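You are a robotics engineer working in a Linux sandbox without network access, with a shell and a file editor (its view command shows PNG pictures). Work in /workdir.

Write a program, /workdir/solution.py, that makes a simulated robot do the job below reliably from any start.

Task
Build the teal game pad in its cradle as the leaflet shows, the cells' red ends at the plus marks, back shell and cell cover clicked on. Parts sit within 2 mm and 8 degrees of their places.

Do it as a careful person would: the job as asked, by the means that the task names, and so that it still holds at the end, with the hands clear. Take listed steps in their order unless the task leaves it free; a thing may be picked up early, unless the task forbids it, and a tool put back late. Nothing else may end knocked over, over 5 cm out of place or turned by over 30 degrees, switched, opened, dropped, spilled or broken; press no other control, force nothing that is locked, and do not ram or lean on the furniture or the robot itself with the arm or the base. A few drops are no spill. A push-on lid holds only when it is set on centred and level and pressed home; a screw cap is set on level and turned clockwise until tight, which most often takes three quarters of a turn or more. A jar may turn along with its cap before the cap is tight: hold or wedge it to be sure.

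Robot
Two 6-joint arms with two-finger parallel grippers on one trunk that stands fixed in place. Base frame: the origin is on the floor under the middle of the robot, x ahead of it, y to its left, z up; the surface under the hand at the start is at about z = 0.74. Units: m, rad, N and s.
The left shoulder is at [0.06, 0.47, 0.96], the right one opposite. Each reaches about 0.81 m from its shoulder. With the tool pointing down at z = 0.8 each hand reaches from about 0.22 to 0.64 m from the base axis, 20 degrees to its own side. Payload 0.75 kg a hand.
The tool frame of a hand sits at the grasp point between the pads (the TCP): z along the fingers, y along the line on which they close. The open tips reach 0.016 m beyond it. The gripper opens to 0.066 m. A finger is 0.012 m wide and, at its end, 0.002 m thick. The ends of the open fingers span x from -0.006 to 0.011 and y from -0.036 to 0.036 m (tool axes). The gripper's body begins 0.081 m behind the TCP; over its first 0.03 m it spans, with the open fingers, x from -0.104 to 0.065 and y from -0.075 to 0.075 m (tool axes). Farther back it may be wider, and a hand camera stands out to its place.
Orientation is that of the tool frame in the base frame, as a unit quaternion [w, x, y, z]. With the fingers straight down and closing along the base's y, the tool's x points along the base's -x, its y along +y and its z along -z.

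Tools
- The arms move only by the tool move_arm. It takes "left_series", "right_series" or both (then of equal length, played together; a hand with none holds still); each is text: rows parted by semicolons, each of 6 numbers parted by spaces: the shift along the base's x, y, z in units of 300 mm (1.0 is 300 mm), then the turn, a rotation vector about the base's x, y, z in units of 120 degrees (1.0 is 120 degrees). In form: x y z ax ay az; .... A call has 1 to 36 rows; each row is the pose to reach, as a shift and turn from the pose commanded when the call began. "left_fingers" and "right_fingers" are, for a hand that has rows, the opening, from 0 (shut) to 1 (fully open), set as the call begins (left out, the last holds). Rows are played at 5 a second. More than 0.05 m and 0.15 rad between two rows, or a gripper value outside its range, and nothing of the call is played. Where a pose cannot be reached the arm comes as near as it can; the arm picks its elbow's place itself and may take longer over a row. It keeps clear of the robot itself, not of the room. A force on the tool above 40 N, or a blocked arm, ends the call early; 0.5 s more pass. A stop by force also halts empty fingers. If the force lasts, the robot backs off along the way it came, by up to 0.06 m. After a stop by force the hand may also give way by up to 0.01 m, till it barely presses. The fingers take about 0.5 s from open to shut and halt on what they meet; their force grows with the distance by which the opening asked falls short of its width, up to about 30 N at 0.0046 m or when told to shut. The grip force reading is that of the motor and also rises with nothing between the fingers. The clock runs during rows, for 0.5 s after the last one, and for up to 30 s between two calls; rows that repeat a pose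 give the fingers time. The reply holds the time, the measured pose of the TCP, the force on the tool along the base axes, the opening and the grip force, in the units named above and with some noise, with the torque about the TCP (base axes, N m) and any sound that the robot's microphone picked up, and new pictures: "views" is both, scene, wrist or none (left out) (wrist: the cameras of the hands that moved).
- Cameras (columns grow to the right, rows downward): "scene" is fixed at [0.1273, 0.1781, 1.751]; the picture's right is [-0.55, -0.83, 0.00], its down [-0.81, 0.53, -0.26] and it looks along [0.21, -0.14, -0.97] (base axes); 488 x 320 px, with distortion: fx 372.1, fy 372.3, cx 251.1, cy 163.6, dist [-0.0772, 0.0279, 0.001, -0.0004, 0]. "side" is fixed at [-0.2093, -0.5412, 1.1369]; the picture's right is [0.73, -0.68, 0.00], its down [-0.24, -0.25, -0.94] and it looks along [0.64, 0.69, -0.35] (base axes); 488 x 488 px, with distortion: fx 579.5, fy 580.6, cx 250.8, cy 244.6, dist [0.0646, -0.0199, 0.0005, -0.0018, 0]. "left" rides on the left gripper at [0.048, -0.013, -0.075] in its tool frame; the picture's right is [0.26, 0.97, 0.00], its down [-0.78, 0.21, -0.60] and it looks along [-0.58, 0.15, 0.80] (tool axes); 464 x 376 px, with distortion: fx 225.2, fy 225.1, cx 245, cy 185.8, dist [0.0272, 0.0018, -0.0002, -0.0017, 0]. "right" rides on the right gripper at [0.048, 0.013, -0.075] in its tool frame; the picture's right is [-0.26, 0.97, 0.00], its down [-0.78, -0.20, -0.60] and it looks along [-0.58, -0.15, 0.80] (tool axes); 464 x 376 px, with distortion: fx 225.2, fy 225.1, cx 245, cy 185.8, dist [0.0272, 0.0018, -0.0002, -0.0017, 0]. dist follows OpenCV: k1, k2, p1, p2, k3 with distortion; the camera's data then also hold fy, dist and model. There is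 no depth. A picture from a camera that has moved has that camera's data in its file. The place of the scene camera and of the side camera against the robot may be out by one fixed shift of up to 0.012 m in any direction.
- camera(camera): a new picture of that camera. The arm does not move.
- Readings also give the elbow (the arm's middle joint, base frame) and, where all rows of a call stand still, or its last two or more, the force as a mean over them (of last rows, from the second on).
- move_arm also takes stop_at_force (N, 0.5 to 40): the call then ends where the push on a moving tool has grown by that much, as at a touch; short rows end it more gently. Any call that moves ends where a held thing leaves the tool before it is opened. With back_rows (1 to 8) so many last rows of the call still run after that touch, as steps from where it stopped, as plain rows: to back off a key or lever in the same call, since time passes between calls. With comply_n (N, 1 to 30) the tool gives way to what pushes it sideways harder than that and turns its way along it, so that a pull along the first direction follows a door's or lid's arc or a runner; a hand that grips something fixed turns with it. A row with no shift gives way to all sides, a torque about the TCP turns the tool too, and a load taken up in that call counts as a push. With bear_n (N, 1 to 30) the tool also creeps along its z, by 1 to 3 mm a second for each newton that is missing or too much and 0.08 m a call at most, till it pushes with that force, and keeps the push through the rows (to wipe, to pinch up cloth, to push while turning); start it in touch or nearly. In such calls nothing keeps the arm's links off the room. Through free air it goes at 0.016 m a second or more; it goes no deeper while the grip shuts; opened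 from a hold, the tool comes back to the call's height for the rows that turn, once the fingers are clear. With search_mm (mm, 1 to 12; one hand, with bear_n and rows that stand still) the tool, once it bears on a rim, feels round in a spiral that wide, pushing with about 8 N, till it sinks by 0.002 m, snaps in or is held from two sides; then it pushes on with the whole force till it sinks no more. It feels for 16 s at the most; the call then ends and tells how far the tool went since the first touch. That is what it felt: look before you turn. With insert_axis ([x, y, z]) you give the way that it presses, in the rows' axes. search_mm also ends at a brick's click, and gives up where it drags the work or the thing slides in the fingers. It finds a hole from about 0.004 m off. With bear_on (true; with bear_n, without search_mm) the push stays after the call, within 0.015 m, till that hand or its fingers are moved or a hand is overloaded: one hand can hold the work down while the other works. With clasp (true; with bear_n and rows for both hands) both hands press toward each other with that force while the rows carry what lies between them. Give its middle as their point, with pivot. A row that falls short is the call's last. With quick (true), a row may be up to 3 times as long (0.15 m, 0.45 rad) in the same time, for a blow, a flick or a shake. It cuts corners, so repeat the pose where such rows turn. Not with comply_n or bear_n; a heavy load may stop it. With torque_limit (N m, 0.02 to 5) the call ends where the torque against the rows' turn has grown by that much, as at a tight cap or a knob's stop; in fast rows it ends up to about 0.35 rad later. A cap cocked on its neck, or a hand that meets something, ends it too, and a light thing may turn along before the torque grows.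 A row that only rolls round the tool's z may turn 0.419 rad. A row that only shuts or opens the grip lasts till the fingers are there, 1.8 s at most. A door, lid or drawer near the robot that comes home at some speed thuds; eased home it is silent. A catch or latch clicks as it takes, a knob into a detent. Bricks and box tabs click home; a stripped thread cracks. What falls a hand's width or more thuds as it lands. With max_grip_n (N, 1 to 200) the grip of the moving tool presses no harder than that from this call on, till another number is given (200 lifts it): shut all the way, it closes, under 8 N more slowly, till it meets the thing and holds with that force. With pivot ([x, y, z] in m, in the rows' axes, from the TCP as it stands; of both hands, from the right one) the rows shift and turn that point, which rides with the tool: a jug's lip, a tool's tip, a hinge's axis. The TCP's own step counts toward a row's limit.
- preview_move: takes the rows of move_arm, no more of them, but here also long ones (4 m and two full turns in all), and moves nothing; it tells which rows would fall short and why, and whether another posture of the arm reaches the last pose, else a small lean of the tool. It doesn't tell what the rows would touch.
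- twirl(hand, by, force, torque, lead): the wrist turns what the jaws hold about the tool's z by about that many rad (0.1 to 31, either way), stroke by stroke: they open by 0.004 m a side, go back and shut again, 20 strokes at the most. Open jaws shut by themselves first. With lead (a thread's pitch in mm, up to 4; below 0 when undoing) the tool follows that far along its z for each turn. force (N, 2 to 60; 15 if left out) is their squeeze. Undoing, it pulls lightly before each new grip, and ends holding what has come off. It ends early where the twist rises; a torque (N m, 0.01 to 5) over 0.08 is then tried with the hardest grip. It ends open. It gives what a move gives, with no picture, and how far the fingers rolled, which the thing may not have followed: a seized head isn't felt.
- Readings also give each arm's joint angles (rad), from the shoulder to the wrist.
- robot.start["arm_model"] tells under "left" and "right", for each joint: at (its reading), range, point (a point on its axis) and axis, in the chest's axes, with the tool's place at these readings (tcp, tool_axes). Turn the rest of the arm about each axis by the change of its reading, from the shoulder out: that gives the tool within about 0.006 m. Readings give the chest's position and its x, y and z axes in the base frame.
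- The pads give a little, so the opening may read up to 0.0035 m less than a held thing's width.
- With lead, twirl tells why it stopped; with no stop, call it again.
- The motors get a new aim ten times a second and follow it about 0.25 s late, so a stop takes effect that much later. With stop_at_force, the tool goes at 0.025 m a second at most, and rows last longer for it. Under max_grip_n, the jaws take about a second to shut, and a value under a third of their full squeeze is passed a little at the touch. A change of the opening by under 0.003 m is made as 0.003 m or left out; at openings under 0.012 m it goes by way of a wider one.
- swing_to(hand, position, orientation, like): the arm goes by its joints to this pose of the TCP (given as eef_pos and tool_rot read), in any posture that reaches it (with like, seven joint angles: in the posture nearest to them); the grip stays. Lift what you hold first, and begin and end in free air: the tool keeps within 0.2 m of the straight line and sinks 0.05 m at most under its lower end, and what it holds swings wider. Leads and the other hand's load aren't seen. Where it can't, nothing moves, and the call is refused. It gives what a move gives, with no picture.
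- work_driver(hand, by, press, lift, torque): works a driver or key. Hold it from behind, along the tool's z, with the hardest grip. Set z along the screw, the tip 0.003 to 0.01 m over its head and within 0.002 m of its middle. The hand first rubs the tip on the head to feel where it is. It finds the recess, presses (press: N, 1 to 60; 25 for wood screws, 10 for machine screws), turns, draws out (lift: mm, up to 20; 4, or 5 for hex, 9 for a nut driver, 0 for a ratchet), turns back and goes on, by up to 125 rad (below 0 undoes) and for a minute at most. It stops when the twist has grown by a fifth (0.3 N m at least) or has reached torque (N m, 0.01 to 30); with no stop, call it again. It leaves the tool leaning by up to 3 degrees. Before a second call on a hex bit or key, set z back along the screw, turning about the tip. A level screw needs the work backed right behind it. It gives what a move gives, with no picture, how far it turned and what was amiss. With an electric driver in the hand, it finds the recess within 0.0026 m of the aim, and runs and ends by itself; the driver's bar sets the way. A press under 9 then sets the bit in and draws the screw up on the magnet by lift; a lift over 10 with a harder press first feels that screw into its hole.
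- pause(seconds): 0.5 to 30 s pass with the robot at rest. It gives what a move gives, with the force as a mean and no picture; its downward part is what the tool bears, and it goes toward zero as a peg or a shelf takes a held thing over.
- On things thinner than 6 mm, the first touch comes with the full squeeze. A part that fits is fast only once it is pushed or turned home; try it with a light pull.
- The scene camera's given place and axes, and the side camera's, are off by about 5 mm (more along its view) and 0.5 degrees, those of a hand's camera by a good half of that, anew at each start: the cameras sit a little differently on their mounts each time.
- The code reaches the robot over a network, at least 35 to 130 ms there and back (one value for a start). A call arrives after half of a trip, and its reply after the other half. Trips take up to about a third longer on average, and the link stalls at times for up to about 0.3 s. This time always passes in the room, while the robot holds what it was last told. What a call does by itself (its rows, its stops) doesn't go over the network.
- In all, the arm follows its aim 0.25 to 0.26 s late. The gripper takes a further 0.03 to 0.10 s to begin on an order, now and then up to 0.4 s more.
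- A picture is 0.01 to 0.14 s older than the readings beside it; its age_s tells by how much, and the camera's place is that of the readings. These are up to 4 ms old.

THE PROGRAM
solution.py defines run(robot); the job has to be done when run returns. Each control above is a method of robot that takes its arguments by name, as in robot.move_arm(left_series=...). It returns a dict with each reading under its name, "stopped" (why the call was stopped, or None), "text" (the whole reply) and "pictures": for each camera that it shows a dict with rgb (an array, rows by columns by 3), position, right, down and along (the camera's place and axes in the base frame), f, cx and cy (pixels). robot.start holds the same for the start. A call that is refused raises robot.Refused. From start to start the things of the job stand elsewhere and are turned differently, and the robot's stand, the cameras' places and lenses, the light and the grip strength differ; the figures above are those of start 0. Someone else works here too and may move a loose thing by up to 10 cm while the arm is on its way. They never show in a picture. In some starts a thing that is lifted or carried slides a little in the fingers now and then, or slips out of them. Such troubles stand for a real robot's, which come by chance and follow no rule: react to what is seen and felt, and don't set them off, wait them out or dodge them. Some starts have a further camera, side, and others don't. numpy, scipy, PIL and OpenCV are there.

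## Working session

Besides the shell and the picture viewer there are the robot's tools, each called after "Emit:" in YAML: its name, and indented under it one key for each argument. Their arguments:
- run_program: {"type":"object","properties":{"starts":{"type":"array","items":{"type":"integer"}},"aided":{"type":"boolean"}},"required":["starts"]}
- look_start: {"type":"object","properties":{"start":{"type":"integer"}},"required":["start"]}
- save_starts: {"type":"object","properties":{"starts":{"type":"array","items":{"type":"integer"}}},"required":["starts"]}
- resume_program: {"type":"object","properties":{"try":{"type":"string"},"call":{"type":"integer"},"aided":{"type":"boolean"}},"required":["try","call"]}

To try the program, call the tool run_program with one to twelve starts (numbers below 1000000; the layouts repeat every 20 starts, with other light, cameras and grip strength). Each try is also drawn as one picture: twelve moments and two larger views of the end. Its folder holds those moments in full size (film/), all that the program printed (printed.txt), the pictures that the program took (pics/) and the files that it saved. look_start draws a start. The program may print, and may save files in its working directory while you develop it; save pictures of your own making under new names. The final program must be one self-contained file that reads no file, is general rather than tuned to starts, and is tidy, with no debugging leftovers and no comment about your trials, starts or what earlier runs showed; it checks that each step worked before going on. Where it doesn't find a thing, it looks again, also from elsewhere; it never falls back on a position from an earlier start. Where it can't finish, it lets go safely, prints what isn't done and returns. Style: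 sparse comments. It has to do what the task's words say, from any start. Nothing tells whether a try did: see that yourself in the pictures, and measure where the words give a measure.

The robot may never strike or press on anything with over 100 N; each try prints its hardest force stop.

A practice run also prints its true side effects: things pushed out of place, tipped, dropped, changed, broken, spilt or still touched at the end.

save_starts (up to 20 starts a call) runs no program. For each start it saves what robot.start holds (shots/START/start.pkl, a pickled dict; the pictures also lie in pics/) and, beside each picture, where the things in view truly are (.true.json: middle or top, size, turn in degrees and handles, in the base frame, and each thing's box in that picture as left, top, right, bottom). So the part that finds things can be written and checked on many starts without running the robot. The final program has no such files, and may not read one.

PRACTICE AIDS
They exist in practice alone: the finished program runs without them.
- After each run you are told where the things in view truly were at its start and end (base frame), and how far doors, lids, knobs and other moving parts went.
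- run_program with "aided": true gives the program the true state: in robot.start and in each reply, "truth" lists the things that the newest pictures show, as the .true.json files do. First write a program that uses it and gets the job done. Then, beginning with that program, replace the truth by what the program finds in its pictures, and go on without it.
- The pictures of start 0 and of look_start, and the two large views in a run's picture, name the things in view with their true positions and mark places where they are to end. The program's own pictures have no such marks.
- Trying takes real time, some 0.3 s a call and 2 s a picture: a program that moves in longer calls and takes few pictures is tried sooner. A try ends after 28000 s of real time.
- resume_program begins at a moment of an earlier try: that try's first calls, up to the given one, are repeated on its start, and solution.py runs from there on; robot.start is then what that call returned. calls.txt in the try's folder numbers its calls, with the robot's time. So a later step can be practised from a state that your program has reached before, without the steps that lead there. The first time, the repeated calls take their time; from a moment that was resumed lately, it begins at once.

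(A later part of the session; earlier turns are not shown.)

```bash
cd /workdir && cat src/i_job.py
```

```text
# ---------------------------------------------------------------- the job

SHELL_FLOOR = TABLE + 14.6
EMPTY = 0.8
OVERVIEW = ((270, 330, -15), (420, 330, -10), (540, 330, 5), (520, 130, 10), (420, 90, -10), (270, 90, -15))
SHELL_VIEWS = ((50, 10, 0, 210), (165, 10, 15, 180), (100, 0, -20, 160), (-20, -15, -15, 160), (-85, 0, 20, 170), (-160, 20, 0, 160))
CHECK_VIEWS = ((180, 27), (0, 38), (90, 36), (-90, 36))
SURVEY = ((150, 270), (0, 270), (-150, 270), (-150, 130), (-150, 0), (150, 130), (150, 0),
          (170, -140), (170, -280), (110, -390), (0, -270), (-20, -400), (-150, -400), (-150, -270), (-150, -140), (0, -140))


def slanted(azimuth, slant):
    return spin(Z * np.radians(azimuth)) @ spin(-Y * np.radians(slant)) @ -Z


def landmark(find):
    kind, T = find.thing.kind, settled(find.thing)
    return T, looseness(kind, T, 30, 0.5, 0.2, 10), [seen for seen in find.sightings if seen.support > 0.45]


def repose(views):
    for view in views:
        view.pose = view.arm.tool_at(view.q) @ view.arm.mount


class Job:
    def __init__(self, robot):
        self.robot = robot
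        self.arms = [Arm(robot, side) for side in ('left', 'right')]
        self.busy = self.front = self.mat = self.bare = self.grasp = self.width = None
        self.things, self.last_seen = [], {}

    # ------------------------------------------------------------ looking

    def use(self, arm):
        if self.busy not in (None, arm):
            self.busy.travel(self.busy.home)
        self.busy = arm

    def view_from(self, arm, T):
        self.use(arm)
        arm.travel(T, look=True, opening=FULL_GAP)
        return arm.picture

    def view_of(self, target, distance=160, ray=slanted(0, 12)):
        options = [(*viewpoint(arm, target, distance, ray), arm) for arm in self.arms]
        _, T, arm = min(options, key=lambda option: option[0] + 0.7 * (option[2] is not self.busy))
        return self.view_from(arm, T)

    def survey(self):
        """Calibrates the arms and cameras on the front shell and on the parts that it finds."""
        for arm in self.arms:
            arm.swing(arm.joints_for(arm.home))
        views = []
        for arm in self.arms[::-1]:
            own = [self.view_from(arm, aimed((x, -arm.sign * y, 925), 0, lean)) for x, y, lean in OVERVIEW]
            arm.mount = measure_mount(own, arm.nominal_mount)
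            for view in own:
                mask_fingers(view, arm.mount, view.gap)
            views += own
        repose(views)
        self.set_mat(views)
        shell = self.find_shell(views)
        for x, y in SURVEY:
            views.append(self.view_of(np.r_[self.mat + (x, y), TABLE], 190))
        balance(views, self.mat)
        self.things = [self.front, Thing(CRADLE, self.front.pose, local=np.eye(4))]
        marks = find_parts(views, self.mat, self.things, [[SQUARE, CELL, CROSS, MOTOR, KEYS['pink'], KEYS['purple']]])
        self.move_shell(calibrate(self.arms, [shell] + [landmark(find) for find in marks if find.score > 0.45])[0])
        trace('calib2', self.front.pose[:3, 3], heading(self.front.pose), [a.errors * 1000 for a in self.arms])  # dev
        repose(views)
        self.set_mat(views)
        groups = [[BACK], [BOARD, SQUARE, COVER], [NARROW, CELL, CROSS], [SHOULDER, MOTOR, MENU, *KEYS.values()]]
        for find in find_parts(views, self.mat, self.things, groups):
            find.thing.sure = find.score > 0.46
            self.things.append(find.thing)
        dump(what='survey', mat=self.mat, front=self.front.pose, things=[(t.kind.name, t.pose) for t in self.things], arms=[(a.mount, a.errors) for a in self.arms])  # dev

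    def set_mat(self, views):
        balance(views, self.arms[0].mat)
        self.mat, self.bare = find_mat(views)
        for arm in self.arms:
            arm.mat = self.mat

    def find_shell(self, views):
        """Looks at the front shell from all round with both hands and returns it as a landmark."""
        area = np.linalg.norm(BENCH - self.mat, axis=2) < 65
        spots = likely_spots(views, FRONT, [lifted(np.eye(4), SHELL_FLOOR - TABLE)], area, 1)
        if not spots:
            raise Setback('the front shell is not on the mat')
        T = expected = turned(Z, -90, spots[0][0][:3, 3])
        trace('mat', self.mat, 'shell', T[:3, 3])  # dev
        prior, seen = doubt(30, 0.5, 0.1, 5), []
        for arm in self.arms:
            outward = np.degrees(np.arctan2(*(T[:3, 3] - arm.shoulder)[1::-1]))
            for roll, lean, side, distance in SHELL_VIEWS * 2:
                count = sum(s.picture.arm is arm for s in seen)
                if count == len(SHELL_VIEWS):
                    break
                ray = spin(Z * np.radians(outward)) @ spin(X * np.radians(side)) @ slanted(0, lean + 15)
                view = self.view_from(arm, viewpoint(arm, T[:3, 3], distance, ray, outward + roll)[1])
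                views.append(view)
                guesses = [lifted(T, rise) @ turned(Z, yaw) for yaw in ((-9, -6, -3, 0, 3, 6, 9) if count < 3 else (0,))
                           for rise in ((-10, 0, 10) if count < 1 else (0,))]
                start = max((sweep(view, FRONT.shape, U, 40 if count < 2 else 12) for U in guesses), key=lambda item: item[0])[1]
                sighting = fit(view, FRONT.shape, start, doubt(30, 30, 10, 10), (6, 4, 3, 2, 1.5, 1, 0.8, 0.8))
                trace('shell', arm.side, sighting.support, sighting.count)  # dev
                if sighting.support > 0.45 and sighting.count > 150:
                    seen.append(sighting)
                    T, = calibrate(self.arms, [(expected, prior, seen)])
            if count < 3:
                raise Setback('the front shell cannot be made out')
        repose(views)
        self.front = Thing(FRONT, T, local=np.eye(4))
        trace('calib', T[:3, 3], heading(T), [a.errors * 1000 for a in self.arms])  # dev
        return expected, prior, seen

    def move_shell(self, T):
        for thing in self.things:
            if thing.local is not None:
                thing.pose = T @ thing.local

    def sight(self, picture, thing, prior, radius=0.0, mean=None):
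        others = screens(self.things, thing)
        start = sweep(picture, thing.kind.shape, thing.pose, radius, others)[1] if radius else thing.pose
        seen = fit(picture, thing.kind.shape, start, prior, (3, 2, 1.5, 1, 0.8, 0.8), others, thing.pose if mean is None else mean)
        shown(seen, thing)  # dev
        return seen

    def watch_base(self, arm, kind, radius=0.0):
        base = next(thing for thing in self.things if thing.kind is kind and thing.local is not None)
        wide, mean = doubt(3, 2, 0.3, 1), levelled(base.pose)
        seen = self.sight(arm.picture, base, wide if radius else doubt(0.7, 0.5, 0.2, 0.3), radius, mean)
        if seen.support < 0.52:
            seen = max(seen, self.sight(arm.picture, base, wide, 7, mean), key=lambda other: other.support + 0.04 * (other is seen))
        trace('   base', seen.support, seen.count, difference(seen.pose, base.pose) * [1, 1, 1, 57, 57, 57])  # dev
        if seen.support > 0.35 and seen.count > 50:
            self.move_shell(seen.pose @ inverse(base.local))

    def watch_load(self, arm, loose=0.5):
        """Finds how the load sits between the fingers; tells whether that is still about as it was taken."""
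        thing, axes, expected = arm.load, both(arm.tool[:3, :3]), arm.tool @ arm.hold
        if arm.gap < EMPTY:
            raise Setback(f'the {thing.kind.name} left the fingers')

        def sight(turn, slack, twist, radius):
            thing.pose = arm.tool @ turned(Y, turn, TIP) @ pose(-TIP) @ arm.hold
            prior = axes @ np.diag(np.r_[slack, 0.5, slack, np.radians([0.6, twist, 0.6])] ** -2.0) @ axes.T
            ray = np.r_[unit(thing.middle - arm.picture.pose[:3, 3]), 0, 0, 0]
            prior += looseness(thing.kind, thing.pose, 99, 99, 99, 99) + 40 * np.outer(ray, ray)
            return self.sight(arm.picture, thing, prior, radius)

        def slide(hold, grasp):
            return np.linalg.norm(difference(inverse(hold) @ pose(TIP), grasp @ pose(TIP)).reshape(2, 3), axis=1)

        def worth(seen):
            return seen.evidence - slide(inverse(arm.tool) @ seen.pose, inverse(arm.hold)) @ (0.4, 9)

        seen = sight(0, loose, 1, 0)
        if seen.support < 0.45:
            wide = max(sight(0, 3, 1.5, 4), sight(0, 4, 1.5, 13), *(sight(turn, 4, 5, 13) for turn in (-12, 12, -25, 25)), key=worth)
            if worth(wide) > 1.15 * seen.evidence + 6 and wide.support > seen.support + 0.04:
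                seen = wide
        trace('   held', seen.support, seen.count, axes.T @ difference(seen.pose, expected) * [1, 1, 1, 57, 57, 57])  # dev
        thing.pose = seen.pose if seen.support > thing.kind.clarity else expected
        arm.hold = inverse(arm.tool) @ thing.pose
        return seen.support > 0.24 and arm.holds(self.width) and (slide(arm.hold, self.grasp) < (3.5, 0.15)).all()

    def read_turn(self, thing):
        """The cross key shows its turn only by the square post on its back."""
        moment = 0
        for azimuth in (0, 120, 240):
            view = self.view_of(thing.middle, 125, slanted(azimuth, 13))
            seen = self.sight(view, thing, looseness(CROSS, thing.pose, 8, 0.5, 0.5, 1), 10)
            if seen.support > CROSS.clarity:
                thing.pose = seen.pose
                moment += squareness(view, seen.pose @ pose(17.5 * Z))
        trace('   turn', np.degrees(np.angle(moment)) / 4, abs(moment))  # dev
        thing.pose = thing.pose @ turned(Z, np.degrees(np.angle(moment)) / 4)

    def forget(self, thing):
        self.things.remove(thing)
        self.last_seen[thing.kind] = thing.middle

    def seek(self, kind):
        """Looks for a part close to where it was last, then round about, then over the whole bench."""
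        last, turn = self.last_seen.pop(kind, None), CHANCE.uniform(0, 360)
        near = np.r_[self.mat if last is None else last[:2], TABLE]
        rounds = [(60, [(near, 150, slanted(turn + azimuth, 22)) for azimuth in (0, 120, 240)]),
                  (170, [(near + spin(Z * np.radians(turn + 60 * k)) @ X * 85, 170, slanted(turn, 12)) for k in range(6)]),
                  (999, [(np.r_[self.mat + at + CHANCE.uniform(-30, 30, 2), TABLE], 180, slanted(turn, 12)) for at in SURVEY])]
        rivals, views = (MENU, KEYS['white']) if kind in (MENU, KEYS['white']) else (kind,), []
        for radius, looks in rounds[2 * (last is None):]:
            views += [self.view_of(np.maximum(target, (TRUNK + 30, -999, 0)), *look) for target, *look in looks]
            balance(views, self.mat)
            area = search_area(self.mat, [thing for thing in self.things if thing.local is None])
            area *= np.linalg.norm(BENCH - near[:2], axis=2) < radius
            finds = [find for rival in rivals for anyhow in (False, True) for find in search(views, rival, self.things, area, anyhow)]
            finds = [find for find in assign(finds, self.things, needed) if find.thing.kind is kind]
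            trace('seek', kind.name, radius, *[f'{f.score:.2f}@{f.thing.middle.round()} up{f.thing.pose[2, 2]:.2f}' for f in finds[:3]])  # dev
            if finds and finds[0].score > {60: 0.42, 170: 0.45, 999: 0.3}[radius]:
                finds[0].thing.sure = radius < 999 or finds[0].score > 0.5
                self.things.append(finds[0].thing)
                return finds[0].thing
        raise Setback(f'no {kind.name} is to be seen')

    def free_spots(self, thing):
        """Spots of bare mat with room for the thing and the fingers, each nearest to a handy place."""
        taken = cv2.blur(self.bare, (5, 5)) < 0.35
        taken |= (abs(BENCH - self.mat) > MAT / 2).any(2)
        for other in self.things:
            if other is not thing:
                taken[bench_cells(carry(other.pose, other.kind.shape.skin[0]))] = True
        room = PITCH * cv2.distanceTransform((~taken).astype(np.uint8), cv2.DIST_L2, 5)
        spots = BENCH[room >= min(thing.kind.shape.radius + 18, 0.9 * room.max())]
        return [spots[np.linalg.norm(spots - handy, axis=1).argmin()] for handy in ((310, 0), (350, 150), (350, -150), (450, 260), (450, -260))]

    # ------------------------------------------------------------ handling

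    def room(self, thing, tool, width):
        """The opening for which the fingers have room beside the thing."""
        return width + Relief([other for other in self.things if other is not thing], thing.middle).stroke(tool, width)

    def pick(self, plan):
        arm, thing, kind = plan.arm, plan.thing, plan.thing.kind
        self.use(arm)
        known = thing.pose = plan.pick @ inverse(plan.grasp)
        thing.local = None
        prior = looseness(kind, known, 8, *((2, 3) if kind is BOARD else (0.5, 0.5)), 8)
        top = carry(known, kind.shape.corners)[:, 2].max() - carry(plan.pick, TIP)[2]

        def look(radius):
            seen = self.sight(arm.picture, thing, prior, radius, known)
            trace('   see', seen.support, seen.count, difference(seen.pose, thing.pose) * [1, 1, 1, 57, 57, 57])  # dev
            if seen.support > kind.clarity and seen.count > 25:
                thing.pose = seen.pose
            elif radius > 2:
                self.forget(thing)
                raise Setback(f'the {kind.name} is not where it was')
            return both(arm.tool[:3, :3]).T @ difference(thing.pose @ plan.grasp, arm.tool)

        opening = self.room(thing, plan.pick, plan.width)
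        arm.travel(lifted(plan.pick, top + 28), look=True, opening=opening + 3, max_grip_n=kind.squeeze)
        look(10)
        if (np.linalg.norm(difference(thing.pose, known).reshape(2, 3), axis=1) > (7, 0.17)).any():
            return False
        for attempt in range(4):
            if attempt:
                arm.go(lifted(arm.tool, top + 14), 3, look=True)
                look(2)
            for height in (top + 8, top + 2.5, 0):
                arm.go(lifted(thing.pose @ plan.grasp, height), 4 if height > top + 5 else 1.5, free=height > 0, look=True, opening=opening)
                miss = look(2 * (height > top + 5))
            if (abs(miss[:3]) < np.array([1.2 + kind.shape.radius / 40, 2, 1.1]) * (1 + attempt / 4)).all():
                break
            trace('   miss', miss)  # dev
        arm.stay(6, opening=0)
        trace('   gap', arm.gap, plan.width, arm.reply[arm.side + '_grasp_force'], 'miss', miss * [1, 1, 1, 57, 57, 57])  # dev
        if not arm.holds(plan.width) or abs(miss[2]) > 3:
            self.forget(thing)
            self.let_go(arm, max(arm.gap + 6, opening))
            raise Setback(f'the grip on the {kind.name} failed')
        arm.load, arm.hold = thing, nudged(inverse(plan.grasp), miss * (1, 0, 1, 0, 1, 0))
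        self.grasp, self.width = plan.grasp, plan.width
        arm.go(lifted(arm.tool, 20), 6, look=True)
        self.watch_load(arm, 1)
        return True

    def let_go(self, arm, opening):
        arm.relax()
        arm.stay(4, opening=opening)
        arm.load = None
        arm.go(lifted(arm.tool, 30), 5, free=False, look=True)

    def put_down(self, arm, goal):
        thing = arm.load
        arm.travel(lifted(goal @ inverse(arm.hold), 15), look=True)
        self.watch_load(arm)
        arm.go(lifted(goal @ inverse(arm.hold), 5), 2.5)
        arm.go(lifted(goal @ inverse(arm.hold), -1), 1.5, rest=2, free=False)
        thing.pose = shifted(goal, (arm.tool @ arm.hold - goal)[:3, 3] * (1, 1, 0))
        self.let_go(arm, self.room(thing, arm.tool, max(self.width, arm.gap)))

    def set_aside(self, arm):
        kind = arm.load.kind
        rests = np.vstack([rest @ kind.symmetries[:1 if rest[2, 2] > 0.99 else None] for rest in kind.rests])
        goals = np.vstack([turned(Z, yaw, (*spot, TABLE)) @ rests for spot in self.free_spots(arm.load) for yaw in range(0, 360, 15)])
        tools = goals @ inverse(arm.hold)
        cost = np.minimum(strain(arm, tools) + strain(arm, lifted(tools, 65)), 99) + 10 * tools[:, 2, 2]
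        cost += np.tile([kind.tumble(rest) / 12 for rest in rests], len(goals) // len(rests))
        cost += 200 * (carry_all(tools, HAND_CORNERS)[..., 2].min(1) < TABLE - 2)
        self.put_down(arm, goals[cost.argmin()])

    def insert(self, arm, step, seat):
        """Steers the load into its seat by eye; where it lands on a rim, it is wiggled under a light push."""
        thing = arm.load
        outward = unit((carry(self.front.pose, seat[:3, 3]) - arm.shoulder) * (1, 1, 0))
        across, (along, far) = np.cross(Z, outward), self.front.pose[:3, :2].T
        on_wall = thing.kind is SHOULDER

        def tool(height, shift=None, turn=0.0):
            if shift is None:
                shift = (1.2 if height > 7.5 else -0.5) * far if on_wall else -0.3 * outward
            return nudged(self.front.pose @ seat, np.r_[Z * height + shift, Z * turn]) @ inverse(arm.hold)

        def look(radius=0.0, why=''):
            if not self.watch_load(arm) and radius:
                raise Setback(f'the {thing.kind.name} slid in the fingers')
            self.watch_base(arm, step.base, radius)
            error = difference(thing.pose, self.front.pose @ seat)
            axes = np.c_[along, far, Z] if on_wall else np.c_[outward, across, Z]  # dev
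            trace('  ERR' if not why else ' ' + why, thing.kind.name, np.r_[error[:3] @ axes, error[3:] * 57], arm.force @ axes)  # dev
            return error[2], np.linalg.norm(error[:2])

        def wiggle(height, count):
            """A shoulder key is drawn against the wall and along it; other parts sway about the seat."""
            phase = np.arange(1, 33) / 32
            swell = np.sin(np.pi * phase) ** 0.6
            if on_wall:
                sways = (np.outer((3 + count) * swell * np.sin(6 * np.pi * phase), along)
                         - np.outer((2.5 + 0.7 * count) * np.minimum(5 * phase, 1), far))
            else:
                sways = (np.outer((-1) ** count * (1 + 0.5 * count) * np.sin(2 * np.pi * phase), outward)
                         + np.outer((4 + count) * swell * np.sin(10 * np.pi * phase), across))
            twist = 0.07 * count if thing.kind is CROSS else min(0.05, 0.7 / thing.kind.shape.radius) * (thing.kind.turns != ROUND)
            turns = twist * (not on_wall) * swell * np.sin(7 * np.pi * phase)
            drops = (0.8 + 2.2 * phase) if on_wall else (1.8 + 1.7 * phase)
            tools = [tool(max(height - drop, step.slack - 2), *sway) for drop, *sway in zip(drops, sways, turns)]
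            tools += [tool(max(height - drop, step.slack - 3), sways[-1] / 2) for drop in (3.8, 4.4)]
            arm.follow(list(arm.joints_for(np.array(tools))), free=False, look=True)

        def sink():
            height, stalls, entered = step.stroke + 1.5, 0, step.stroke - 0.9 if step.fit == 'tight' else 0.45 * step.stroke
            for _ in range(8):
                aim = height - 4 if height > step.slack + 4.5 else step.slack - 1
                sway = stalls or on_wall and 7.5 < height < 11
                if sway:
                    wiggle(height, max(stalls, 1))
                else:
                    arm.go(tool(aim), 1, rest=2, free=False, look=True)
                before, (height, aside) = height, look(0, 'WIGGLE' if sway else 'LAND')
                stalls = 0 if height < (before - 1.2 if sway else aim + 1.4) else stalls + 1
                enough = entered if stalls or step.fit == 'tight' else step.slack + 1.2
                if height < enough or stalls > (0 if step.fit == 'snap' or on_wall and height > 11 else 2) or aside > 3.8:
                    break
            for newtons in (15, 23, 31) if step.fit == 'tight' and height < step.stroke - 0.3 and aside < 1.8 else ():
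                arm.go(tool(max(height - 4, -1)), 1, free=False)
                arm.push(newtons, look=True)
                height, aside = look(0, 'PUSH')
                if not 1.2 < height < entered:
                    break
            return aside < 3 and (step.fit == 'snap' or height < max(entered, 0.6 * step.stroke))

        if thing.kind is BACK:
            arm.travel(tool(30, -50 * X), look=True)
            look(5)
        arm.travel(tool(step.stroke + 22), look=True)
        look(0 if thing.kind is BACK else 5)
        for attempt in range(5):
            if attempt:
                arm.relax()
                arm.go(lifted(arm.tool, 8), 2, free=False)
                arm.go(tool(step.stroke + 14), 3, look=True)
                look(3)
            for height in (9, 5, 1.5):
                arm.go(tool(step.stroke + height), 4 if height > 5 else 1.5, look=True)
                look()
            if sink():
                return
        raise Setback(f'the {thing.kind.name} does not go in')

    def press(self, thing, newtons, whim):
        """Presses straight down on the middle of a part with the fingertips."""
        kind, anyhow = thing.kind, range(0, 360, 15)
        top = np.r_[thing.middle[:2], carry(thing.pose, kind.shape.corners)[:, 2].max() + 2.5]
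        yaws, opening = {BACK: ((90, 270), FULL_GAP), CELL: ((0, 180), 4), COVER: (anyhow, 28), SQUARE: (anyhow, 16),
                         NARROW: ((90, 270), 16), SHOULDER: ((90, 270), 4)}.get(kind, (anyhow, 3))
        tools = np.array([aimed(top, heading(self.front.pose) + yaw, lean) @ turned(X, side) @ pose(-TIP)
                          for yaw in yaws for lean in range(-40, 41, 4) for side in ((-20, -10, 0, 10, 20) if opening < 5 else (0,))])
        costs = np.array([strain(arm, lifted(tools, -20)) + strain(arm, lifted(tools, 40)) + 30 * tools[:, 2, 2] + (arm is not self.busy) for arm in self.arms])
        which, k = np.unravel_index((costs + whim * CHANCE.random(costs.shape)).argmin(), costs.shape)
        arm, local = self.arms[which], inverse(self.front.pose) @ tools[k]
        dip = top[2] - carry(tools[k], on_fingers(finger_section(TIP[2]), opening))[..., 2].min()
        self.use(arm)
        arm.travel(lifted(tools[k], dip + 25), look=True, opening=opening)
        self.watch_base(arm, {CELL: BOARD, BACK: BACK, COVER: BACK}.get(kind, FRONT), 4)
        for height in (10, 4, -1.5):
            arm.go(lifted(self.front.pose @ local, height + dip * (kind is not CELL)), 1.5 + height / 4 * (height > 0), free=height > 0)
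        trace(' PRESS', kind.name, arm.side, angle(tools[k][:3, 2], -Z), dip)  # dev
        with contextlib.suppress(Setback):
            arm.push(newtons)
        arm.travel(lifted(tools[k], dip + 30), look=True)

    def inspect(self, thing, step, seat):
        """Measures a part against its base from several sides; tells how far it is off its seat, in units of what may pass."""
        kind, cameras = thing.kind, {}
        limits = np.r_[1.6, 1.6, 1.5, np.radians([11 if kind is SHOULDER else 6, 6, 6])]
        thing.pose, thing.local, thing.sure = self.front.pose @ seat, seat, False
        for count in range(len(CHECK_VIEWS) + 1):
            view = self.view_of(thing.middle, 125, slanted(*CHECK_VIEWS[count - 1])) if count else self.busy.picture
            self.watch_base(view.arm, step.base, 4)
            cameras[view] = inverse(self.front.pose) @ view.pose
            if count not in (2, 4):
                continue
            for view, camera in cameras.items():
                view.pose = self.front.pose @ camera
            balance(list(cameras), self.mat)
            find = max((examine(list(cameras), kind, lifted(thing.pose, rise * step.stroke), screens(self.things, thing), 3, 5)
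                        for rise in (0, 0.5, 1)), key=lambda find: find.score)
            error = both(self.front.pose[:3, :3]).T @ difference(*(T @ pose(kind.shape.middle) for T in (find.thing.pose, thing.pose)))
            trace(' CHECK', kind.name, find.score, error * [1, 1, 1, 57, 57, 57], [round(float(s.support), 2) for s in find.sightings])  # dev
            dump(what='check', kind=kind.name, error=error, score=find.score, cameras=list(cameras.values()))  # dev
            if find.score > 0.45 and (np.delete(abs(error / limits), [2] * (step.fit == 'snap')) < 0.75).all():
                break
        if find.score < 0.3:
            self.forget(thing)
            raise Setback(f'the {kind.name} is not in its seat')
        thing.pose, thing.local, thing.sure = find.thing.pose, inverse(self.front.pose) @ find.thing.pose, True
        return error / limits

    def secure(self, thing, step, seat, snaps):
        """Checks the part in its seat, and presses it home where it lies true but high, or has not clicked."""
        for attempt in itertools.count():
            if step.fit == 'snap' and self.snaps > snaps:
                break
            error = self.inspect(thing, step, seat)
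            if (abs(error) < 1).all() and (step.fit != 'snap' or attempt == 3):
                break
            entered = 1.5 * error[2] < step.stroke + {'loose': -1, 'tight': 0, 'snap': 2.5}[step.fit]
            if attempt == (1 if step.fit == 'loose' else 3) or thing.kind is BOARD or not entered or abs(np.delete(error, 2)).max() > 1.4:
                raise Setback(f'the {thing.kind.name} does not sit right')
            self.press(thing, 11 if step.fit == 'loose' else 35, 3 * attempt)
        thing.step, thing.local = step, seat
        self.move_shell(self.front.pose)

    @property
    def snaps(self):
        return sum(arm.snaps for arm in self.arms)

    def place(self, plan, step):
        arm, thing, snaps = plan.arm, plan.thing, self.snaps
        goal = lifted(inverse(self.front.pose) @ plan.put @ inverse(plan.grasp), -step.slack)
        self.insert(arm, step, goal)
        self.let_go(arm, self.room(thing, arm.tool, plan.width))
        self.secure(thing, step, step.nearest_seat(goal), snaps)

    def advance(self, step, tries):
        """Takes a part one leg nearer to its seat."""
        loose = [thing for thing in self.things if thing.kind is step.kind and not thing.step]
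        if not loose or step.kind in self.last_seen:
            thing = self.seek(step.kind)
            seat = step.nearest_seat(inverse(self.front.pose) @ thing.pose)
            if (abs(difference(self.front.pose @ seat, thing.pose)) < (3, 3, step.stroke + 3, 0.3, 0.3, 0.3)).all():
                self.secure(thing, step, seat, self.snaps)
            return
        loose = [thing for thing in loose if (abs(carry(inverse(self.front.pose), thing.middle)) < (95, 45, 99)).all()] or loose
        if step.kind is CROSS and loose[0].sure and loose[0].pose[2, 2] > 0.9:
            self.read_turn(loose[0])
        plan = min((plan_transfer(self.arms, self.things, thing, step.goals(self.front.pose), lambda: self.free_spots(thing), 3 + tries, 0.5 * tries)
                    for thing in loose), key=lambda plan: plan.cost + 3 * (not plan.thing.sure))
        trace('STEP', step.kind.name, plan.arm.side, plan.cost, 'seat' if plan.seats else 'relay', 'lean', angle(plan.pick[:3, 2], -Z), angle(plan.put[:3, 2], -Z), plan.thing.middle, 'width', plan.width, plan.thing.sure, 'at', carry(plan.grasp, TIP))  # dev
        if not plan.thing.sure:
            self.forget(plan.thing)
        elif not np.isfinite(plan.cost):
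            self.forget(plan.thing)
            raise Setback(f'the {step.kind.name} cannot be reached')
        elif not self.pick(plan):
            return
        elif plan.seats:
            self.place(plan, step)
        else:
            fallen = step.kind.tumble(plan.pick @ inverse(plan.grasp)) > FALLEN
            self.put_down(plan.arm, plan.put @ inverse(plan.grasp))
            if fallen:
                self.forget(plan.thing)

    def recover(self):
        """Leaves the working hand empty, with its load put down or noted as lost."""
        arm = self.busy
        arm.stay(6)
        if arm.gap > EMPTY:
            self.set_aside(arm)
        else:
            arm.load.pose = arm.tool @ arm.hold
            self.forget(arm.load)
            self.let_go(arm, self.width + 4)

    def open_steps(self):
        return [step for step in STEPS if not any(thing.step is step for thing in self.things)]

    def build(self):
        tries, setbacks = dict.fromkeys(STEPS, 0), dict.fromkeys(STEPS, 0)
        while self.open_steps() and tries[step := self.open_steps()[0]] < 15:
            checkpoint(self)  # dev
            try:
                if self.busy.load:
                    self.recover()
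                self.advance(step, setbacks[step])
            except (Setback, self.robot.Refused) as setback:
                print(f'{step.kind.name}: {setback}')
                trace('SETBACK', setback)  # dev
                setbacks[step] += 1
                if setbacks[step] > 3: break  # dev
            tries[step] += 1

    def finish(self):
        """Lets go and takes the hands clear."""
        for arm in sorted(self.arms, key=lambda arm: arm is not self.busy):
            for _ in range(3):
                with contextlib.suppress(Setback, self.robot.Refused):
                    if arm.load:
                        self.recover()
                    arm.travel(arm.home)
                    break


def run(robot):
    robot = Recorder(robot)  # dev
    job = Job(robot)
    if restore(job): job.survey = lambda: 0  # dev
    skip_steps()  # dev
    for _ in range(3):
        try:
            job.survey()
        except (Setback, robot.Refused) as setback:
            print(f'survey: {setback}')
        else:
            job.build()
            break
    job.finish()
    left = [step.kind.name for step in job.open_steps()]
    print('Not done: ' + ', '.join(left) if left else 'The game pad is built.')
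    print('real', round(time.time() - _T0), 'cpu', round(time.process_time()), 'sim', job.busy.reply['clock'])  # dev
```

```bash
cd /workdir && cat src/g_planning.py src/h_search.py
```

```text
# ---------------------------------------------------------------- planning

MAT = np.array([390.0, 640.0])
TRUNK = 176.0
FALLEN = 35
CHANCE = np.random.default_rng(0)
PICK_STROKE, RELEASE_STROKE = 11.0, 3.5
HAND_CORNERS = np.vstack([BODY[ConvexHull(BODY).vertices], on_fingers(finger_section(TIP[2]), FULL_GAP)[:, 1::2].reshape(-1, 3)])
VIEW_TURNS = np.array([aimed((0, 0, 0), yaw, lean) @ turned(X, side) for yaw, lean, side in itertools.product(
    range(0, 360, 20), range(-30, 61, 6), range(-24, 25, 12))])


class Relief:
    """The heights of the known things round a spot, a cell to the millimetre."""
    HALF = 230
    MARGINS = ((0, 0.2, 12), (1, 0.5, 2.5), (2, 0.8, 1.2), (3, 1.1, 0.6), (5, 1.4, 0.3))

    def __init__(self, things, spot):
        self.origin = spot[:2] - self.HALF
        self.heights = np.full((2 * self.HALF,) * 2, TABLE, np.float32)
        for thing in things:
            points = carry(thing.pose, thing.kind.shape.skin[0])
            np.maximum.at(self.heights, self.cells(points), points[:, 2].astype(np.float32))
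        self.widened = {}

    def cells(self, points):
        at = np.clip(points[..., :2] - self.origin, 0, 2 * self.HALF - 1).astype(int)
        return at[..., 0], at[..., 1]

    def above(self, points, radius):
        """How far the points lie above the highest thing within the radius."""
        if radius not in self.widened:
            form = cv2.MORPH_ELLIPSE if radius < 8 else cv2.MORPH_RECT
            self.widened[radius] = cv2.dilate(self.heights, cv2.getStructuringElement(form, (2 * radius + 1,) * 2))
        return points[..., 2] - self.widened[radius][self.cells(points)]

    def footing(self, shape, T):
        """How far the shape must be lifted from T to lie on what is there."""
        return max(0.0, -np.percentile(self.above(carry(T, shape.skin[0][:400]), 0), 12))

    def clash(self, shape, poses):
        """A cost for each pose in which the shape would come down on something."""
        points = carry_all(poses, shape.skin[0][:400]) * (1, 1, 0) + Z * TABLE
        return 30 * (self.above(points, 3) < -1).any(1)

    def crowding(self, tools, widths, stroke):
        """A cost for each tool pose that grows as the hand comes near things."""
        cost = np.zeros(len(tools))
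        for width in np.unique(widths):
            same = widths == width
            hand = np.vstack([on_fingers(FINGER_SKIN, min(gap, FULL_GAP)).reshape(-1, 3) for gap in (width, width + stroke)])
            points = carry_all(tools[same], hand)
            for radius, margin, price in self.MARGINS:
                cost[same] += price * np.clip(margin - self.above(points, radius).min(1), 0, 3 if radius == 0 else 1)
        room = self.above(carry_all(tools, BODY), 16).min(1)
        return cost + np.where(room < 6, np.inf, 6 * np.exp(-np.maximum(room, 0) / 10))

    def stroke(self, tool, width):
        """How far the fingers have room to open."""
        return min((11, 9, 7, 5.5, 4), key=lambda stroke: self.crowding(tool[None], np.array([width]), stroke)[0] + 25 / stroke)


def strain(arm, tools):
    """A cost for each tool pose that grows toward the limits of the arm, the trunk and the leaflets behind the mat."""
    q = arm.joints_for(tools)
    spare = np.minimum(q - LOWEST, HIGHEST - q)
    cost = (np.array([2, 2.5, 4, 2, 3, 4]) * np.exp(-np.maximum(spare, -0.03) / (0.1, 0.06, 0.12, 0.2, 0.12, 0.12))).sum(-1)
    x, y, z = np.moveaxis(carry_all(tools, HAND_CORNERS), -1, 0)
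    behind = x - (arm.mat[0] + MAT[0] / 2) - 0.5 * (z - TABLE) + 30 * (abs(y - arm.mat[1]) > MAT[1] / 2 + 90)
    cost += np.clip(behind.max(1) / 15 + 1, 0, 2.5) ** 2
    barred = (x < TRUNK) | (np.hypot(x - arm.shoulder[0], y - arm.shoulder[1]) < 165)
    barred |= (abs(y - arm.mat[1]) > MAT[1] / 2 + 40) & (z < TABLE + 45) & (HAND_CORNERS[:, 2] < 0)
    return np.where((spare < (0.05, -0.03, 0.01, 0.1, 0.05, 0.1)).any(-1) | barred.any(1), np.inf, cost)


def grasp_costs(arm, kind, poses, relief, stroke):
    """The cost of each grasp of the part in each of the poses, and the tool's poses for them."""
    grasps, widths, _ = kind.grasps
    tools = poses[:, None] @ grasps
    cost = np.full(tools.shape[:2], np.inf)
    lean = np.degrees(np.arccos(np.clip(-tools[..., 2, 2], -1, 1)))
    k = np.nonzero((lean < 56) & (abs(tools[..., 2, 1]) < 0.6))
    if len(k[0]):
        sight = np.degrees(np.arccos(-tools[k][:, 2, :3] @ unit(TIP - arm.mount[:3, 3])))
        tilt = np.degrees(np.arcsin(tools[k][:, 2, 1]))
        cost[k] = (lean[k] / 28) ** 2 + (np.maximum(sight - 22, 0) / 26) ** 2 + (tilt / 15) ** 2
        cost[k] += np.maximum(strain(arm, tools[k]), strain(arm, lifted(tools[k], 65)))
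    k = np.nonzero(cost < 25)
    if len(k[0]):
        cost[k] += relief.crowding(tools[k], widths[k[1]], stroke)
    return np.where(cost < 25, cost, np.inf), tools


def cheapest(cost, tools):
    """For each arm and grasp the least cost over the poses, and the tool's pose for it."""
    arms, grasps = np.indices(cost[:, 0].shape)
    best = arms, cost.argmin(1), grasps
    return cost[best], tools[best]


@dataclass
class Transfer:
    """One grasp that takes a thing from where it lies to its seat or to a spot on the mat."""
    cost: float
    arm: Arm
    thing: Thing
    number: int
    pick: np.ndarray
    put: np.ndarray
    seats: bool

    def __post_init__(self):
        self.grasp, self.width, _ = (column[self.number] for column in self.thing.kind.grasps)


def leaning_on(rest, shape, tilts):
    """The rest, tilted by each of the angles about either level axis and set on the plane, with a cost for each."""
    poses = [(turned(axis, tilt) @ rest, (tilt / 9) ** 2) for tilt in tilts for axis in (X, Y)[:1 + bool(tilt)]]
    return [lifted(T, -carry(T, shape.corners)[:, 2].min()) for T, _ in poses], np.array([cost for _, cost in poses])


def plan_transfer(arms, things, thing, goals, spots, detour, whim=0.0):
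    """The best first leg toward one of the goals: straight there, or to a free spot from which the thing is taken anew.

    A thing that has fallen over is stood up in one or more legs, and may be let go with a tilt."""
    kind, others = thing.kind, [other for other in things if other is not thing]

    def costs(poses, relief, stroke):
        return [np.array(column) for column in zip(*(grasp_costs(arm, kind, poses, relief, stroke) for arm in arms))]

    here, own = Relief(others, thing.middle), kind.grasps[2] + whim * CHANCE.random(len(kind.grasps[2]))
    for stroke in (PICK_STROKE, PICK_STROKE / 2):
        first, picks = cheapest(*costs(thing.pose @ kind.symmetries, here, stroke))
        if (own + first).min() < 12:
            break
    last, puts = cheapest(*costs(goals, Relief(others, goals[0, :3, 3]), RELEASE_STROKE))
    onward, seats = own + 1.5 * last, np.ones(last.shape, bool)
    fallen = kind.tumble(thing.pose) > FALLEN
    yaws = np.array([turned(Z, yaw) for yaw in range(0, 360, 30 if fallen else 15)])
    rests = sorted((rest for rest in kind.rests if kind.tumble(rest) < 135), key=kind.tumble) if fallen else kind.rests[:1]
    for rest in rests:
        if (first + onward).min() <= max(onward.min() + (own + first).min() + detour, 45 * (rest is not kind.rests[0])) < np.inf:
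            break
        tilted, wobble = leaning_on(rest, kind.shape, (0, -10, 10, -20, 20) if fallen else (0,))
        for spot, before in itertools.product(spots()[:3 if fallen else 5], [onward]):
            poses = np.vstack([pose((*spot, TABLE)) @ yaws @ T for T in tilted])
            cost, tools = costs(poses, Relief(others, poses[0, :3, 3]), PICK_STROKE)
            later = (cost[:, :len(yaws)] + before[:, None]).min((0, 2))
            total, tools = cheapest(detour + 0.5 * own + 0.6 * cost + np.add.outer(wobble, later).reshape(-1, 1), tools)
            better = total < onward
            onward, puts[better], seats[better] = np.minimum(total, onward), tools[better], False
    best = np.unravel_index((first + onward).argmin(), first.shape)
    return Transfer((first + onward)[best], arms[best[0]], thing, best[1], picks[best], puts[best], seats[best])


def viewpoint(arm, target, distance, ray, yaw=None):
    """A pose from which the hand's camera sees the target, about along the ray: (cost, pose)."""
    tools = VIEW_TURNS.copy()
    rays = tools[:, :3, :3] @ unit([-0.4, -0.1 * arm.sign, 0.92])
    tools[:, :3, 3] = target - distance * rays - tools[:, :3, :3] @ arm.mount[:3, 3]
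    low = np.maximum(SAFE_HEIGHT - carry_all(tools, HAND_CORNERS)[..., 2].min(1), 0)
    tools[:, :3, 3] -= rays * (low / np.maximum(-rays[:, 2], 0.3))[:, None]
    cost = strain(arm, tools) + (angle(rays, ray) / 16) ** 2 + low / 60
    if yaw is None:
        cost += 0.3 * abs(arm.joints_for(tools) - arm.q).max(1)
    else:
        cost += (angle(tools[:, :3, 1], aimed(target, yaw)[:3, 1]) / 25) ** 2
    return cost.min(), tools[cost.argmin()]


# ---------------------------------------------------------------- search

# Ranges of hue, chroma and value; glare leaves the first two as they are.
COLOURS = {'orange': (17, 27, 75, 255, 150, 999), 'purple': (268, 278, 42, 120, 100, 200), 'pink': (-26, -16, 60, 135, 150, 999),
           'white': (20, 70, 3, 26, 195, 999), 'grey': (-20, 50, 0, 13, 140, 185), 'black': (0, 360, 0, 5, 0, 52),
           'brass': (38, 50, 65, 255, 95, 999), 'yellow': (45, 54, 70, 255, 110, 999), 'red': (-8, 10, 55, 255, 80, 999),
           'green': (118, 146, 22, 62, 55, 115), 'holder': (32, 46, 15, 30, 150, 200), 'pad': (25, 70, 3, 20, 165, 205),
           'teal': (172, 180, 32, 100, 75, 145), 'mat': (212, 228, 17, 31, 70, 105)}
MAT_COLOUR = np.array([67, 76, 92])
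PITCH = 2.0
BENCH = np.stack(np.meshgrid(np.arange(150, 850, PITCH), np.arange(-580, 540, PITCH), indexing='ij'), -1)


def shade_at(way):
    """How dark the hand's shadow may make a spot that lies this far from the camera."""
    return np.clip((way ** 2).sum(-1) / 205 ** 2, 0.5, 1)


def likeness(colours, name, shade=1.0):
    h0, h1, c0, c1, v0, v1 = COLOURS[name]
    c0, v0 = c0 * shade, v0 * shade
    hue, chroma, value = np.moveaxis(colours, -1, 0)
    off_hue = np.sin(np.radians(np.minimum(abs((hue - (h0 + h1) / 2 + 180) % 360 - 180) - (h1 - h0) / 2, 90)))
    misses = (off_hue * chroma / (9 - 6 * shade + 0.015 * chroma), np.maximum(c0 - chroma, chroma - c1) / (3 + 0.08 * chroma),
              np.maximum(v0 - value, value - v1) / (10 + 0.2 * value))
    return np.exp(-0.5 * sum(np.maximum(miss, 0) ** 2 for miss in misses))


def balance(views, mat):
    """Sets each view's gains so that the mat has its standard colour."""
    points = BENCH[::5, ::5][(abs(BENCH[::5, ::5] - mat) < MAT / 2 - 30).all(2)]
    points, logs = np.c_[points, np.full(len(points), TABLE)], {}
    for view in views:
        pixels = view.pixels(points)
        shown = view.clear(pixels) & (unit(points - view.pose[:3, 3]) @ view.pose[:3, 2] > 0.5)
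        logs[view] = np.log(sample(view.smooth, pixels)[shown] + 1)
    for view in views:
        usual = np.median(np.vstack([own for other, own in logs.items() if other.arm is view.arm]), 0)
        alike = logs[view][np.ptp(logs[view] - usual, axis=1) < 0.25]
        view.gain = (MAT_COLOUR / np.exp(np.median(alike, 0) if len(alike) > 40 else usual)).astype(np.float32)


def bench_cells(points):
    at = np.clip(np.round((points[..., :2] - BENCH[0, 0]) / PITCH), 0, np.array(BENCH.shape[:2]) - 1).astype(int)
    return at[..., 0], at[..., 1]


def mosaic(views, colour, height):
    """For each cell of the bench, how well the views agree that the colour lies there at this height."""
    size = BENCH.shape[1::-1]
    coarse = cv2.resize(BENCH, (size[0] // 5, size[1] // 5))
    coarse = np.dstack([coarse, np.full(coarse.shape[:2], height)])
    total, weights = np.zeros(BENCH.shape[:2]), np.full(BENCH.shape[:2], 1e-3)
    for view in views:
        way = view.pose[:3, 3] - coarse
        weight = unit(way)[..., 2] ** 6 * 200 ** 2 / (way ** 2).sum(-1) * (way @ view.pose[:3, 2] < -30)
        pixels = cv2.resize(view.pixels(coarse).astype(np.float32), size)
        weight = cv2.resize(weight, size)
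        used = weight > 0.002
        used[used] = view.clear(pixels[used])
        total[used] += weight[used] * likeness(view.colours(pixels)[used], colour, cv2.resize(shade_at(way), size)[used])
        weights[used] += weight[used]
    return (total / weights).astype(np.float32)


def peaks(response, count, apart):
    """The cells of the highest peaks."""
    top = (response == cv2.dilate(response, np.ones((2 * int(apart / PITCH) + 1,) * 2))) & (response > 0.08)
    return np.argwhere(top)[np.argsort(-response[top])[:count]]


def plan_view(shape, T):
    """For each colour that the shape shows from above: its cells, its height and the cells round about."""
    points, colours = carry(T, shape.skin[0]), np.array([p.colour for p in shape.prisms])[shape.skin[2] - 1]
    half = int(np.linalg.norm(points[:, :2], axis=1).max() / PITCH) + 6
    top = np.full((2 * half + 1,) * 2, -1)
    order = np.argsort(points[:, 2])
    top[tuple(np.round(points[order, :2] / PITCH).astype(int).T + half)] = order
    near = cv2.dilate((top >= 0).astype(np.uint8), cv2.getStructuringElement(cv2.MORPH_ELLIPSE, (9, 9))) > 0
    return {name: (own, points[top[own], 2].mean(), near & ~own)
            for name in COLOURS if (own := (top >= 0) & (colours[top] == name)).sum() > 0.12 * (top >= 0).sum()}


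def screens(things, thing):
    """The shapes and poses of the other things that may hide this one."""
    return [(other.kind.shape, other.pose) for other in things if other is not thing and other.kind is not CRADLE
            and np.linalg.norm(other.middle - thing.middle) < other.kind.shape.radius + thing.kind.shape.radius + 25]


def paint(picture, shape, T, others=()):
    """How well the picture has the shape's colours where the shape would show."""
    points, normals, numbers = (a[:600] for a in shape.skin)
    eye = carry(inverse(T), picture.pose[:3, 3])
    weight = np.maximum((normals * unit(eye - points)).sum(1), 0) * (0.25 + np.maximum(normals @ T[2, :3], 0) ** 2)
    pixels = picture.pixels(carry(T, points))
    weight *= picture.clear(pixels) & ~shape.hides(points + 0.7 * normals, eye)
    for other, U in others:
        weight *= ~other.hides(carry(inverse(U) @ T, points), carry(inverse(U), picture.pose[:3, 3]))
    colours, names = picture.colours(pixels), np.array([p.colour for p in shape.prisms])[numbers - 1]
    heights = points @ T[2, :3]
    shade = np.where(heights < heights.max() - 0.5, 0.5, 1) * shade_at(eye - points)
    shares = [(np.sqrt(weight[own].sum()), np.average(likeness(colours[own], name, shade[own]), 0, weight[own]))
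              for name in COLOURS if weight[own := names == name].sum() > 2]
    return np.average([share for _, share in shares], weights=[size for size, _ in shares]) if shares else 0.0


def ranked(views, middle, radius, others):
    """The views that show the spot, the best first."""
    points = middle + 0.7 * radius * about(Z, np.arange(8) * np.pi / 4)[..., 0]

    def worth(view):
        eye = view.pose[:3, 3]
        shown = view.clear(view.pixels(points)) & ((points - eye) @ view.pose[:3, 2] > 30)
        for other, U in others:
            shown &= ~other.hides(carry(inverse(U), points), carry(inverse(U), eye))
        return shown.mean() ** 2 * (eye - middle)[2] ** 0.5 / np.linalg.norm(eye - middle) ** 1.5

    worths = np.array([worth(view) for view in views])
    return [views[k] for k in np.argsort(-worths) if worths[k] > 0.3 * worths.max()]


def looseness(kind, T, across, height, tilt, yaw):
    """A prior for a fit that keeps a round part from rolling about its own axis."""
    prior = doubt(across, height, tilt, yaw)
    prior[3:, 3:] += (kind.turns == ROUND or kind is CROSS) * 1e5 * np.outer(T[:3, 2], T[:3, 2])
    return prior


@dataclass
class Find:
    score: float
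    thing: Thing
    sightings: list


def examine(views, kind, guess, others, height=1.5, tilt=0.7):
    """Fits a guess in several views and tells how well they bear out the pose that they agree on."""
    loose, T, information, sightings = looseness(kind, guess, 6, height, tilt, 10), guess, np.zeros((6, 6)), []
    for view in views:
        start = sweep(view, kind.shape, T, 3, others)[1]
        seen = fit(view, kind.shape, start, loose, (3, 2, 1.5, 1), others, T)
        sightings.append(seen)
        weight = trust(seen) * seen.support ** 2
        information += weight
        T = nudged(T, np.linalg.solve(information + 0.1 * loose, weight @ difference(seen.pose, T)))
    tight, scores = looseness(kind, T, 0.5, 0.5, 0.3, 1.5), []
    for view in views:
        seen = fit(view, kind.shape, T, tight, (1.5, 1), others)
        scores.append(seen.support * np.sqrt(paint(view, kind.shape, seen.pose, others)))
    return Find(np.mean(sorted(scores)[len(scores) // 4:]) * min(1, 0.6 + 0.2 * len(scores)), Thing(kind, T), sightings)


def overlap(thing, other):
    points, normals, _ = (a[:600] for a in thing.kind.shape.skin)
    return (other.kind.shape.inside(carry(inverse(other.pose) @ thing.pose, points - 0.6 * normals)) > 0).mean() > 0.15


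def likely_spots(views, kind, rests, area, count):
    """Where the bench has the colours of the part: for each spot the poses that could lie there."""
    shape, images, poses, responses = kind.shape, {}, [], []
    for rest in rests:
        for yaw in np.arange(0, 360 / (kind.turns if abs(rest[2, 2]) > 0.999 else 1), np.clip(300 / shape.radius, 6, 20)):
            poses.append(turned(Z, yaw) @ rest)
            matches = [np.zeros(area.shape, np.float32)]
            for name, (own, height, beside) in plan_view(shape, poses[-1]).items():
                if name not in images:
                    images[name] = mosaic(views, name, kind.level + 0.9 * height)
                matches.append(cv2.filter2D(images[name], -1, own / own.sum() - beside / beside.sum()))
            responses.append(np.clip(255 * area * sum(matches) / max(len(matches) - 1, 1), 0, 255).astype(np.uint8))
    reach = 1 if len(rests) == 1 else round(0.7 * shape.radius / PITCH)
    responses, spots = np.pad(responses, ((0, 0), (reach, reach), (reach, reach))), []
    shifts = PITCH * (np.argwhere(np.ones((2 * reach + 1,) * 2)) - reach)
    for row, column in peaks(responses.max(0)[reach:-reach, reach:-reach] / 255, count, 0.8 * shape.radius):
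        there = responses[:, row:row + 2 * reach + 1, column:column + 2 * reach + 1].reshape(len(poses), -1)
        spots.append([shifted(poses[k], np.r_[BENCH[row, column] + shifts[there[k].argmax()], kind.level])
                      for k in np.flatnonzero(there.max(1) > (0.8 if shape.radius > 20 else 0.55) * there.max())])
    return spots


def leanings(T):
    """Poses in which a flat thing at T may lean on something."""
    for axis, degrees in ((X, 0), (X, 11), (X, -11), (X, 24), (X, -24), (Y, 9), (Y, -9)):
        yield lifted(T @ turned(axis, degrees), (24 if axis is X else 60) * abs(np.sin(np.radians(degrees))))


def settled(thing):
    """The pose nearest to the thing's in which it lies the usual way on its level."""
    kind = thing.kind
    T = turned(Z, heading(thing.pose @ inverse(kind.rests[0]))) @ lifted(kind.rests[0], kind.level)
    return shifted(T, (thing.middle - carry(T, kind.shape.middle)) * (1, 1, 0))


def agreement(views, shape, T, others):
    """A quick measure of how well the views bear out a guess."""
    checks = [(view, *sweep(view, shape, T, 4, others)) for view in views[:3]]
    return np.mean([edges * np.sqrt(paint(view, shape, U, others)) for view, edges, U in checks])


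def promise(views, kind, guesses, things, anyhow):
    """A quick test of the guesses for one spot: (merit, the guesses in order, the views and the things that screen it)."""
    shape = kind.shape
    if anyhow:
        relief = Relief(things, guesses[0][:3, 3])
        guesses = [lifted(T, rise) for T in guesses for rise in dict.fromkeys((relief.footing(shape, T), TABLE - kind.level))]
    thing = Thing(kind, guesses[0])
    if kind is BOARD:
        guesses = [U for T in guesses for U in leanings(T)]
    others = screens(things, thing)
    good = ranked(views, thing.middle, shape.radius, others)[:4]
    if not good:
        return 0.0, [], good, others
    swept = [T for _, T in sorted((sweep(good[0], shape, T, 4 + shape.radius / 8, others) for T in guesses), key=lambda item: -item[0])]
    return agreement(good, shape, swept[0], others), swept, good, others


def search(views, kind, things, area, anyhow=False):
    """The likeliest places of a kind of part, the best first; the area weighs each cell of the bench.

    It looks for parts that lie the usual way on their level, or else for those that lie anyhow and on anything."""
    shape, found = kind.shape, []
    spots = likely_spots(views, kind, kind.rests if anyhow else kind.rests[:1], area, 4 if shape.radius > 60 else 12 if shape.radius > 20 else 40)
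    for _, guesses, good, others in sorted((promise(views, kind, spot, things, anyhow) for spot in spots), key=lambda item: -item[0])[:7]:
        if anyhow:
            guesses = sorted(guesses[:45], key=lambda T: -agreement(good, shape, T, others))
        for T in guesses[:min(6 + 4 * anyhow, 1 + len(guesses) // 5 + 3 * anyhow)]:
            raised = carry(T, shape.corners)[:, 2].min() > kind.level + 1
            found.append(examine(good, kind, T, others, *((8, 8) if raised or kind is BOARD else (1.5, 0.7))))
            if found[-1].score < 0.15:
                break
    for find in found:
        sunk = max(TABLE - 3.5 - carry(find.thing.pose, shape.corners)[:, 2].min(), 0)
        find.score *= area[bench_cells(find.thing.middle)] * (0.92 if kind.tumble(find.thing.pose) > FALLEN else 1) / (1 + sunk / 8)
    return assign(found, things, lambda kind: len(found))


def assign(finds, things, wanted):
    """The best of the finds that leave each other and the things room, as many of each kind as are wanted."""
    chosen = []
    for find in sorted(finds, key=lambda find: -find.score):
        kind, taken = find.thing.kind, [other.thing for other in chosen]
        if sum(other.kind is kind for other in taken) < wanted(kind) and not any(
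                overlap(find.thing, other) for other in things + taken):
            chosen.append(find)
    return chosen


def search_area(mat, things):
    """How likely a loose part is in each cell: most on the mat, but for its stud, and less round about."""
    x, y = np.moveaxis(BENCH - mat, -1, 0)
    area = np.select([(x < -260) | (x > 300) | (y < -500) | (y > 400) | (BENCH[..., 0] < TRUNK),
                      (x > 210) | (y > 335) | (y < -430), y < -335, np.hypot(x - 180, y + 305) < 9], [0, 0.7, 0.9, 0.65], 1)
    for thing in things:
        if thing.kind is not BOARD:
            area[bench_cells(carry(thing.pose, thing.kind.shape.skin[0]))] = 0
    return area


def find_mat(views):
    """The middle of the blue mat and a map of where it lies bare."""
    bare = mosaic(views, 'mat', TABLE)
    response = cv2.blur(bare, tuple(int(side / PITCH) | 1 for side in MAT[::-1]), borderType=cv2.BORDER_CONSTANT)
    return BENCH[np.unravel_index(response.argmax(), response.shape)], bare


def needed(kind):
    return sum(step.kind is kind for step in STEPS)


def find_parts(views, mat, things, groups):
    """Finds the parts group by group; the kinds of one group compete for the places."""
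    finds = []
    for group in groups:
        known = things + [find.thing for find in finds]
        area = search_area(mat, known)
        rivals = [find for kind in group for find in search(views, kind, known, area) if find.score > 0.25]
        finds += assign(rivals, known, needed)
        for kind in group:  # dev
            trace('found', kind.name, *[f"{f.score:.2f}{'*' if any(f is g for g in finds) else ''}@{f.thing.middle.round().astype(int)}" for f in rivals if f.thing.kind is kind][:needed(kind) + 2])  # dev
    return finds
```

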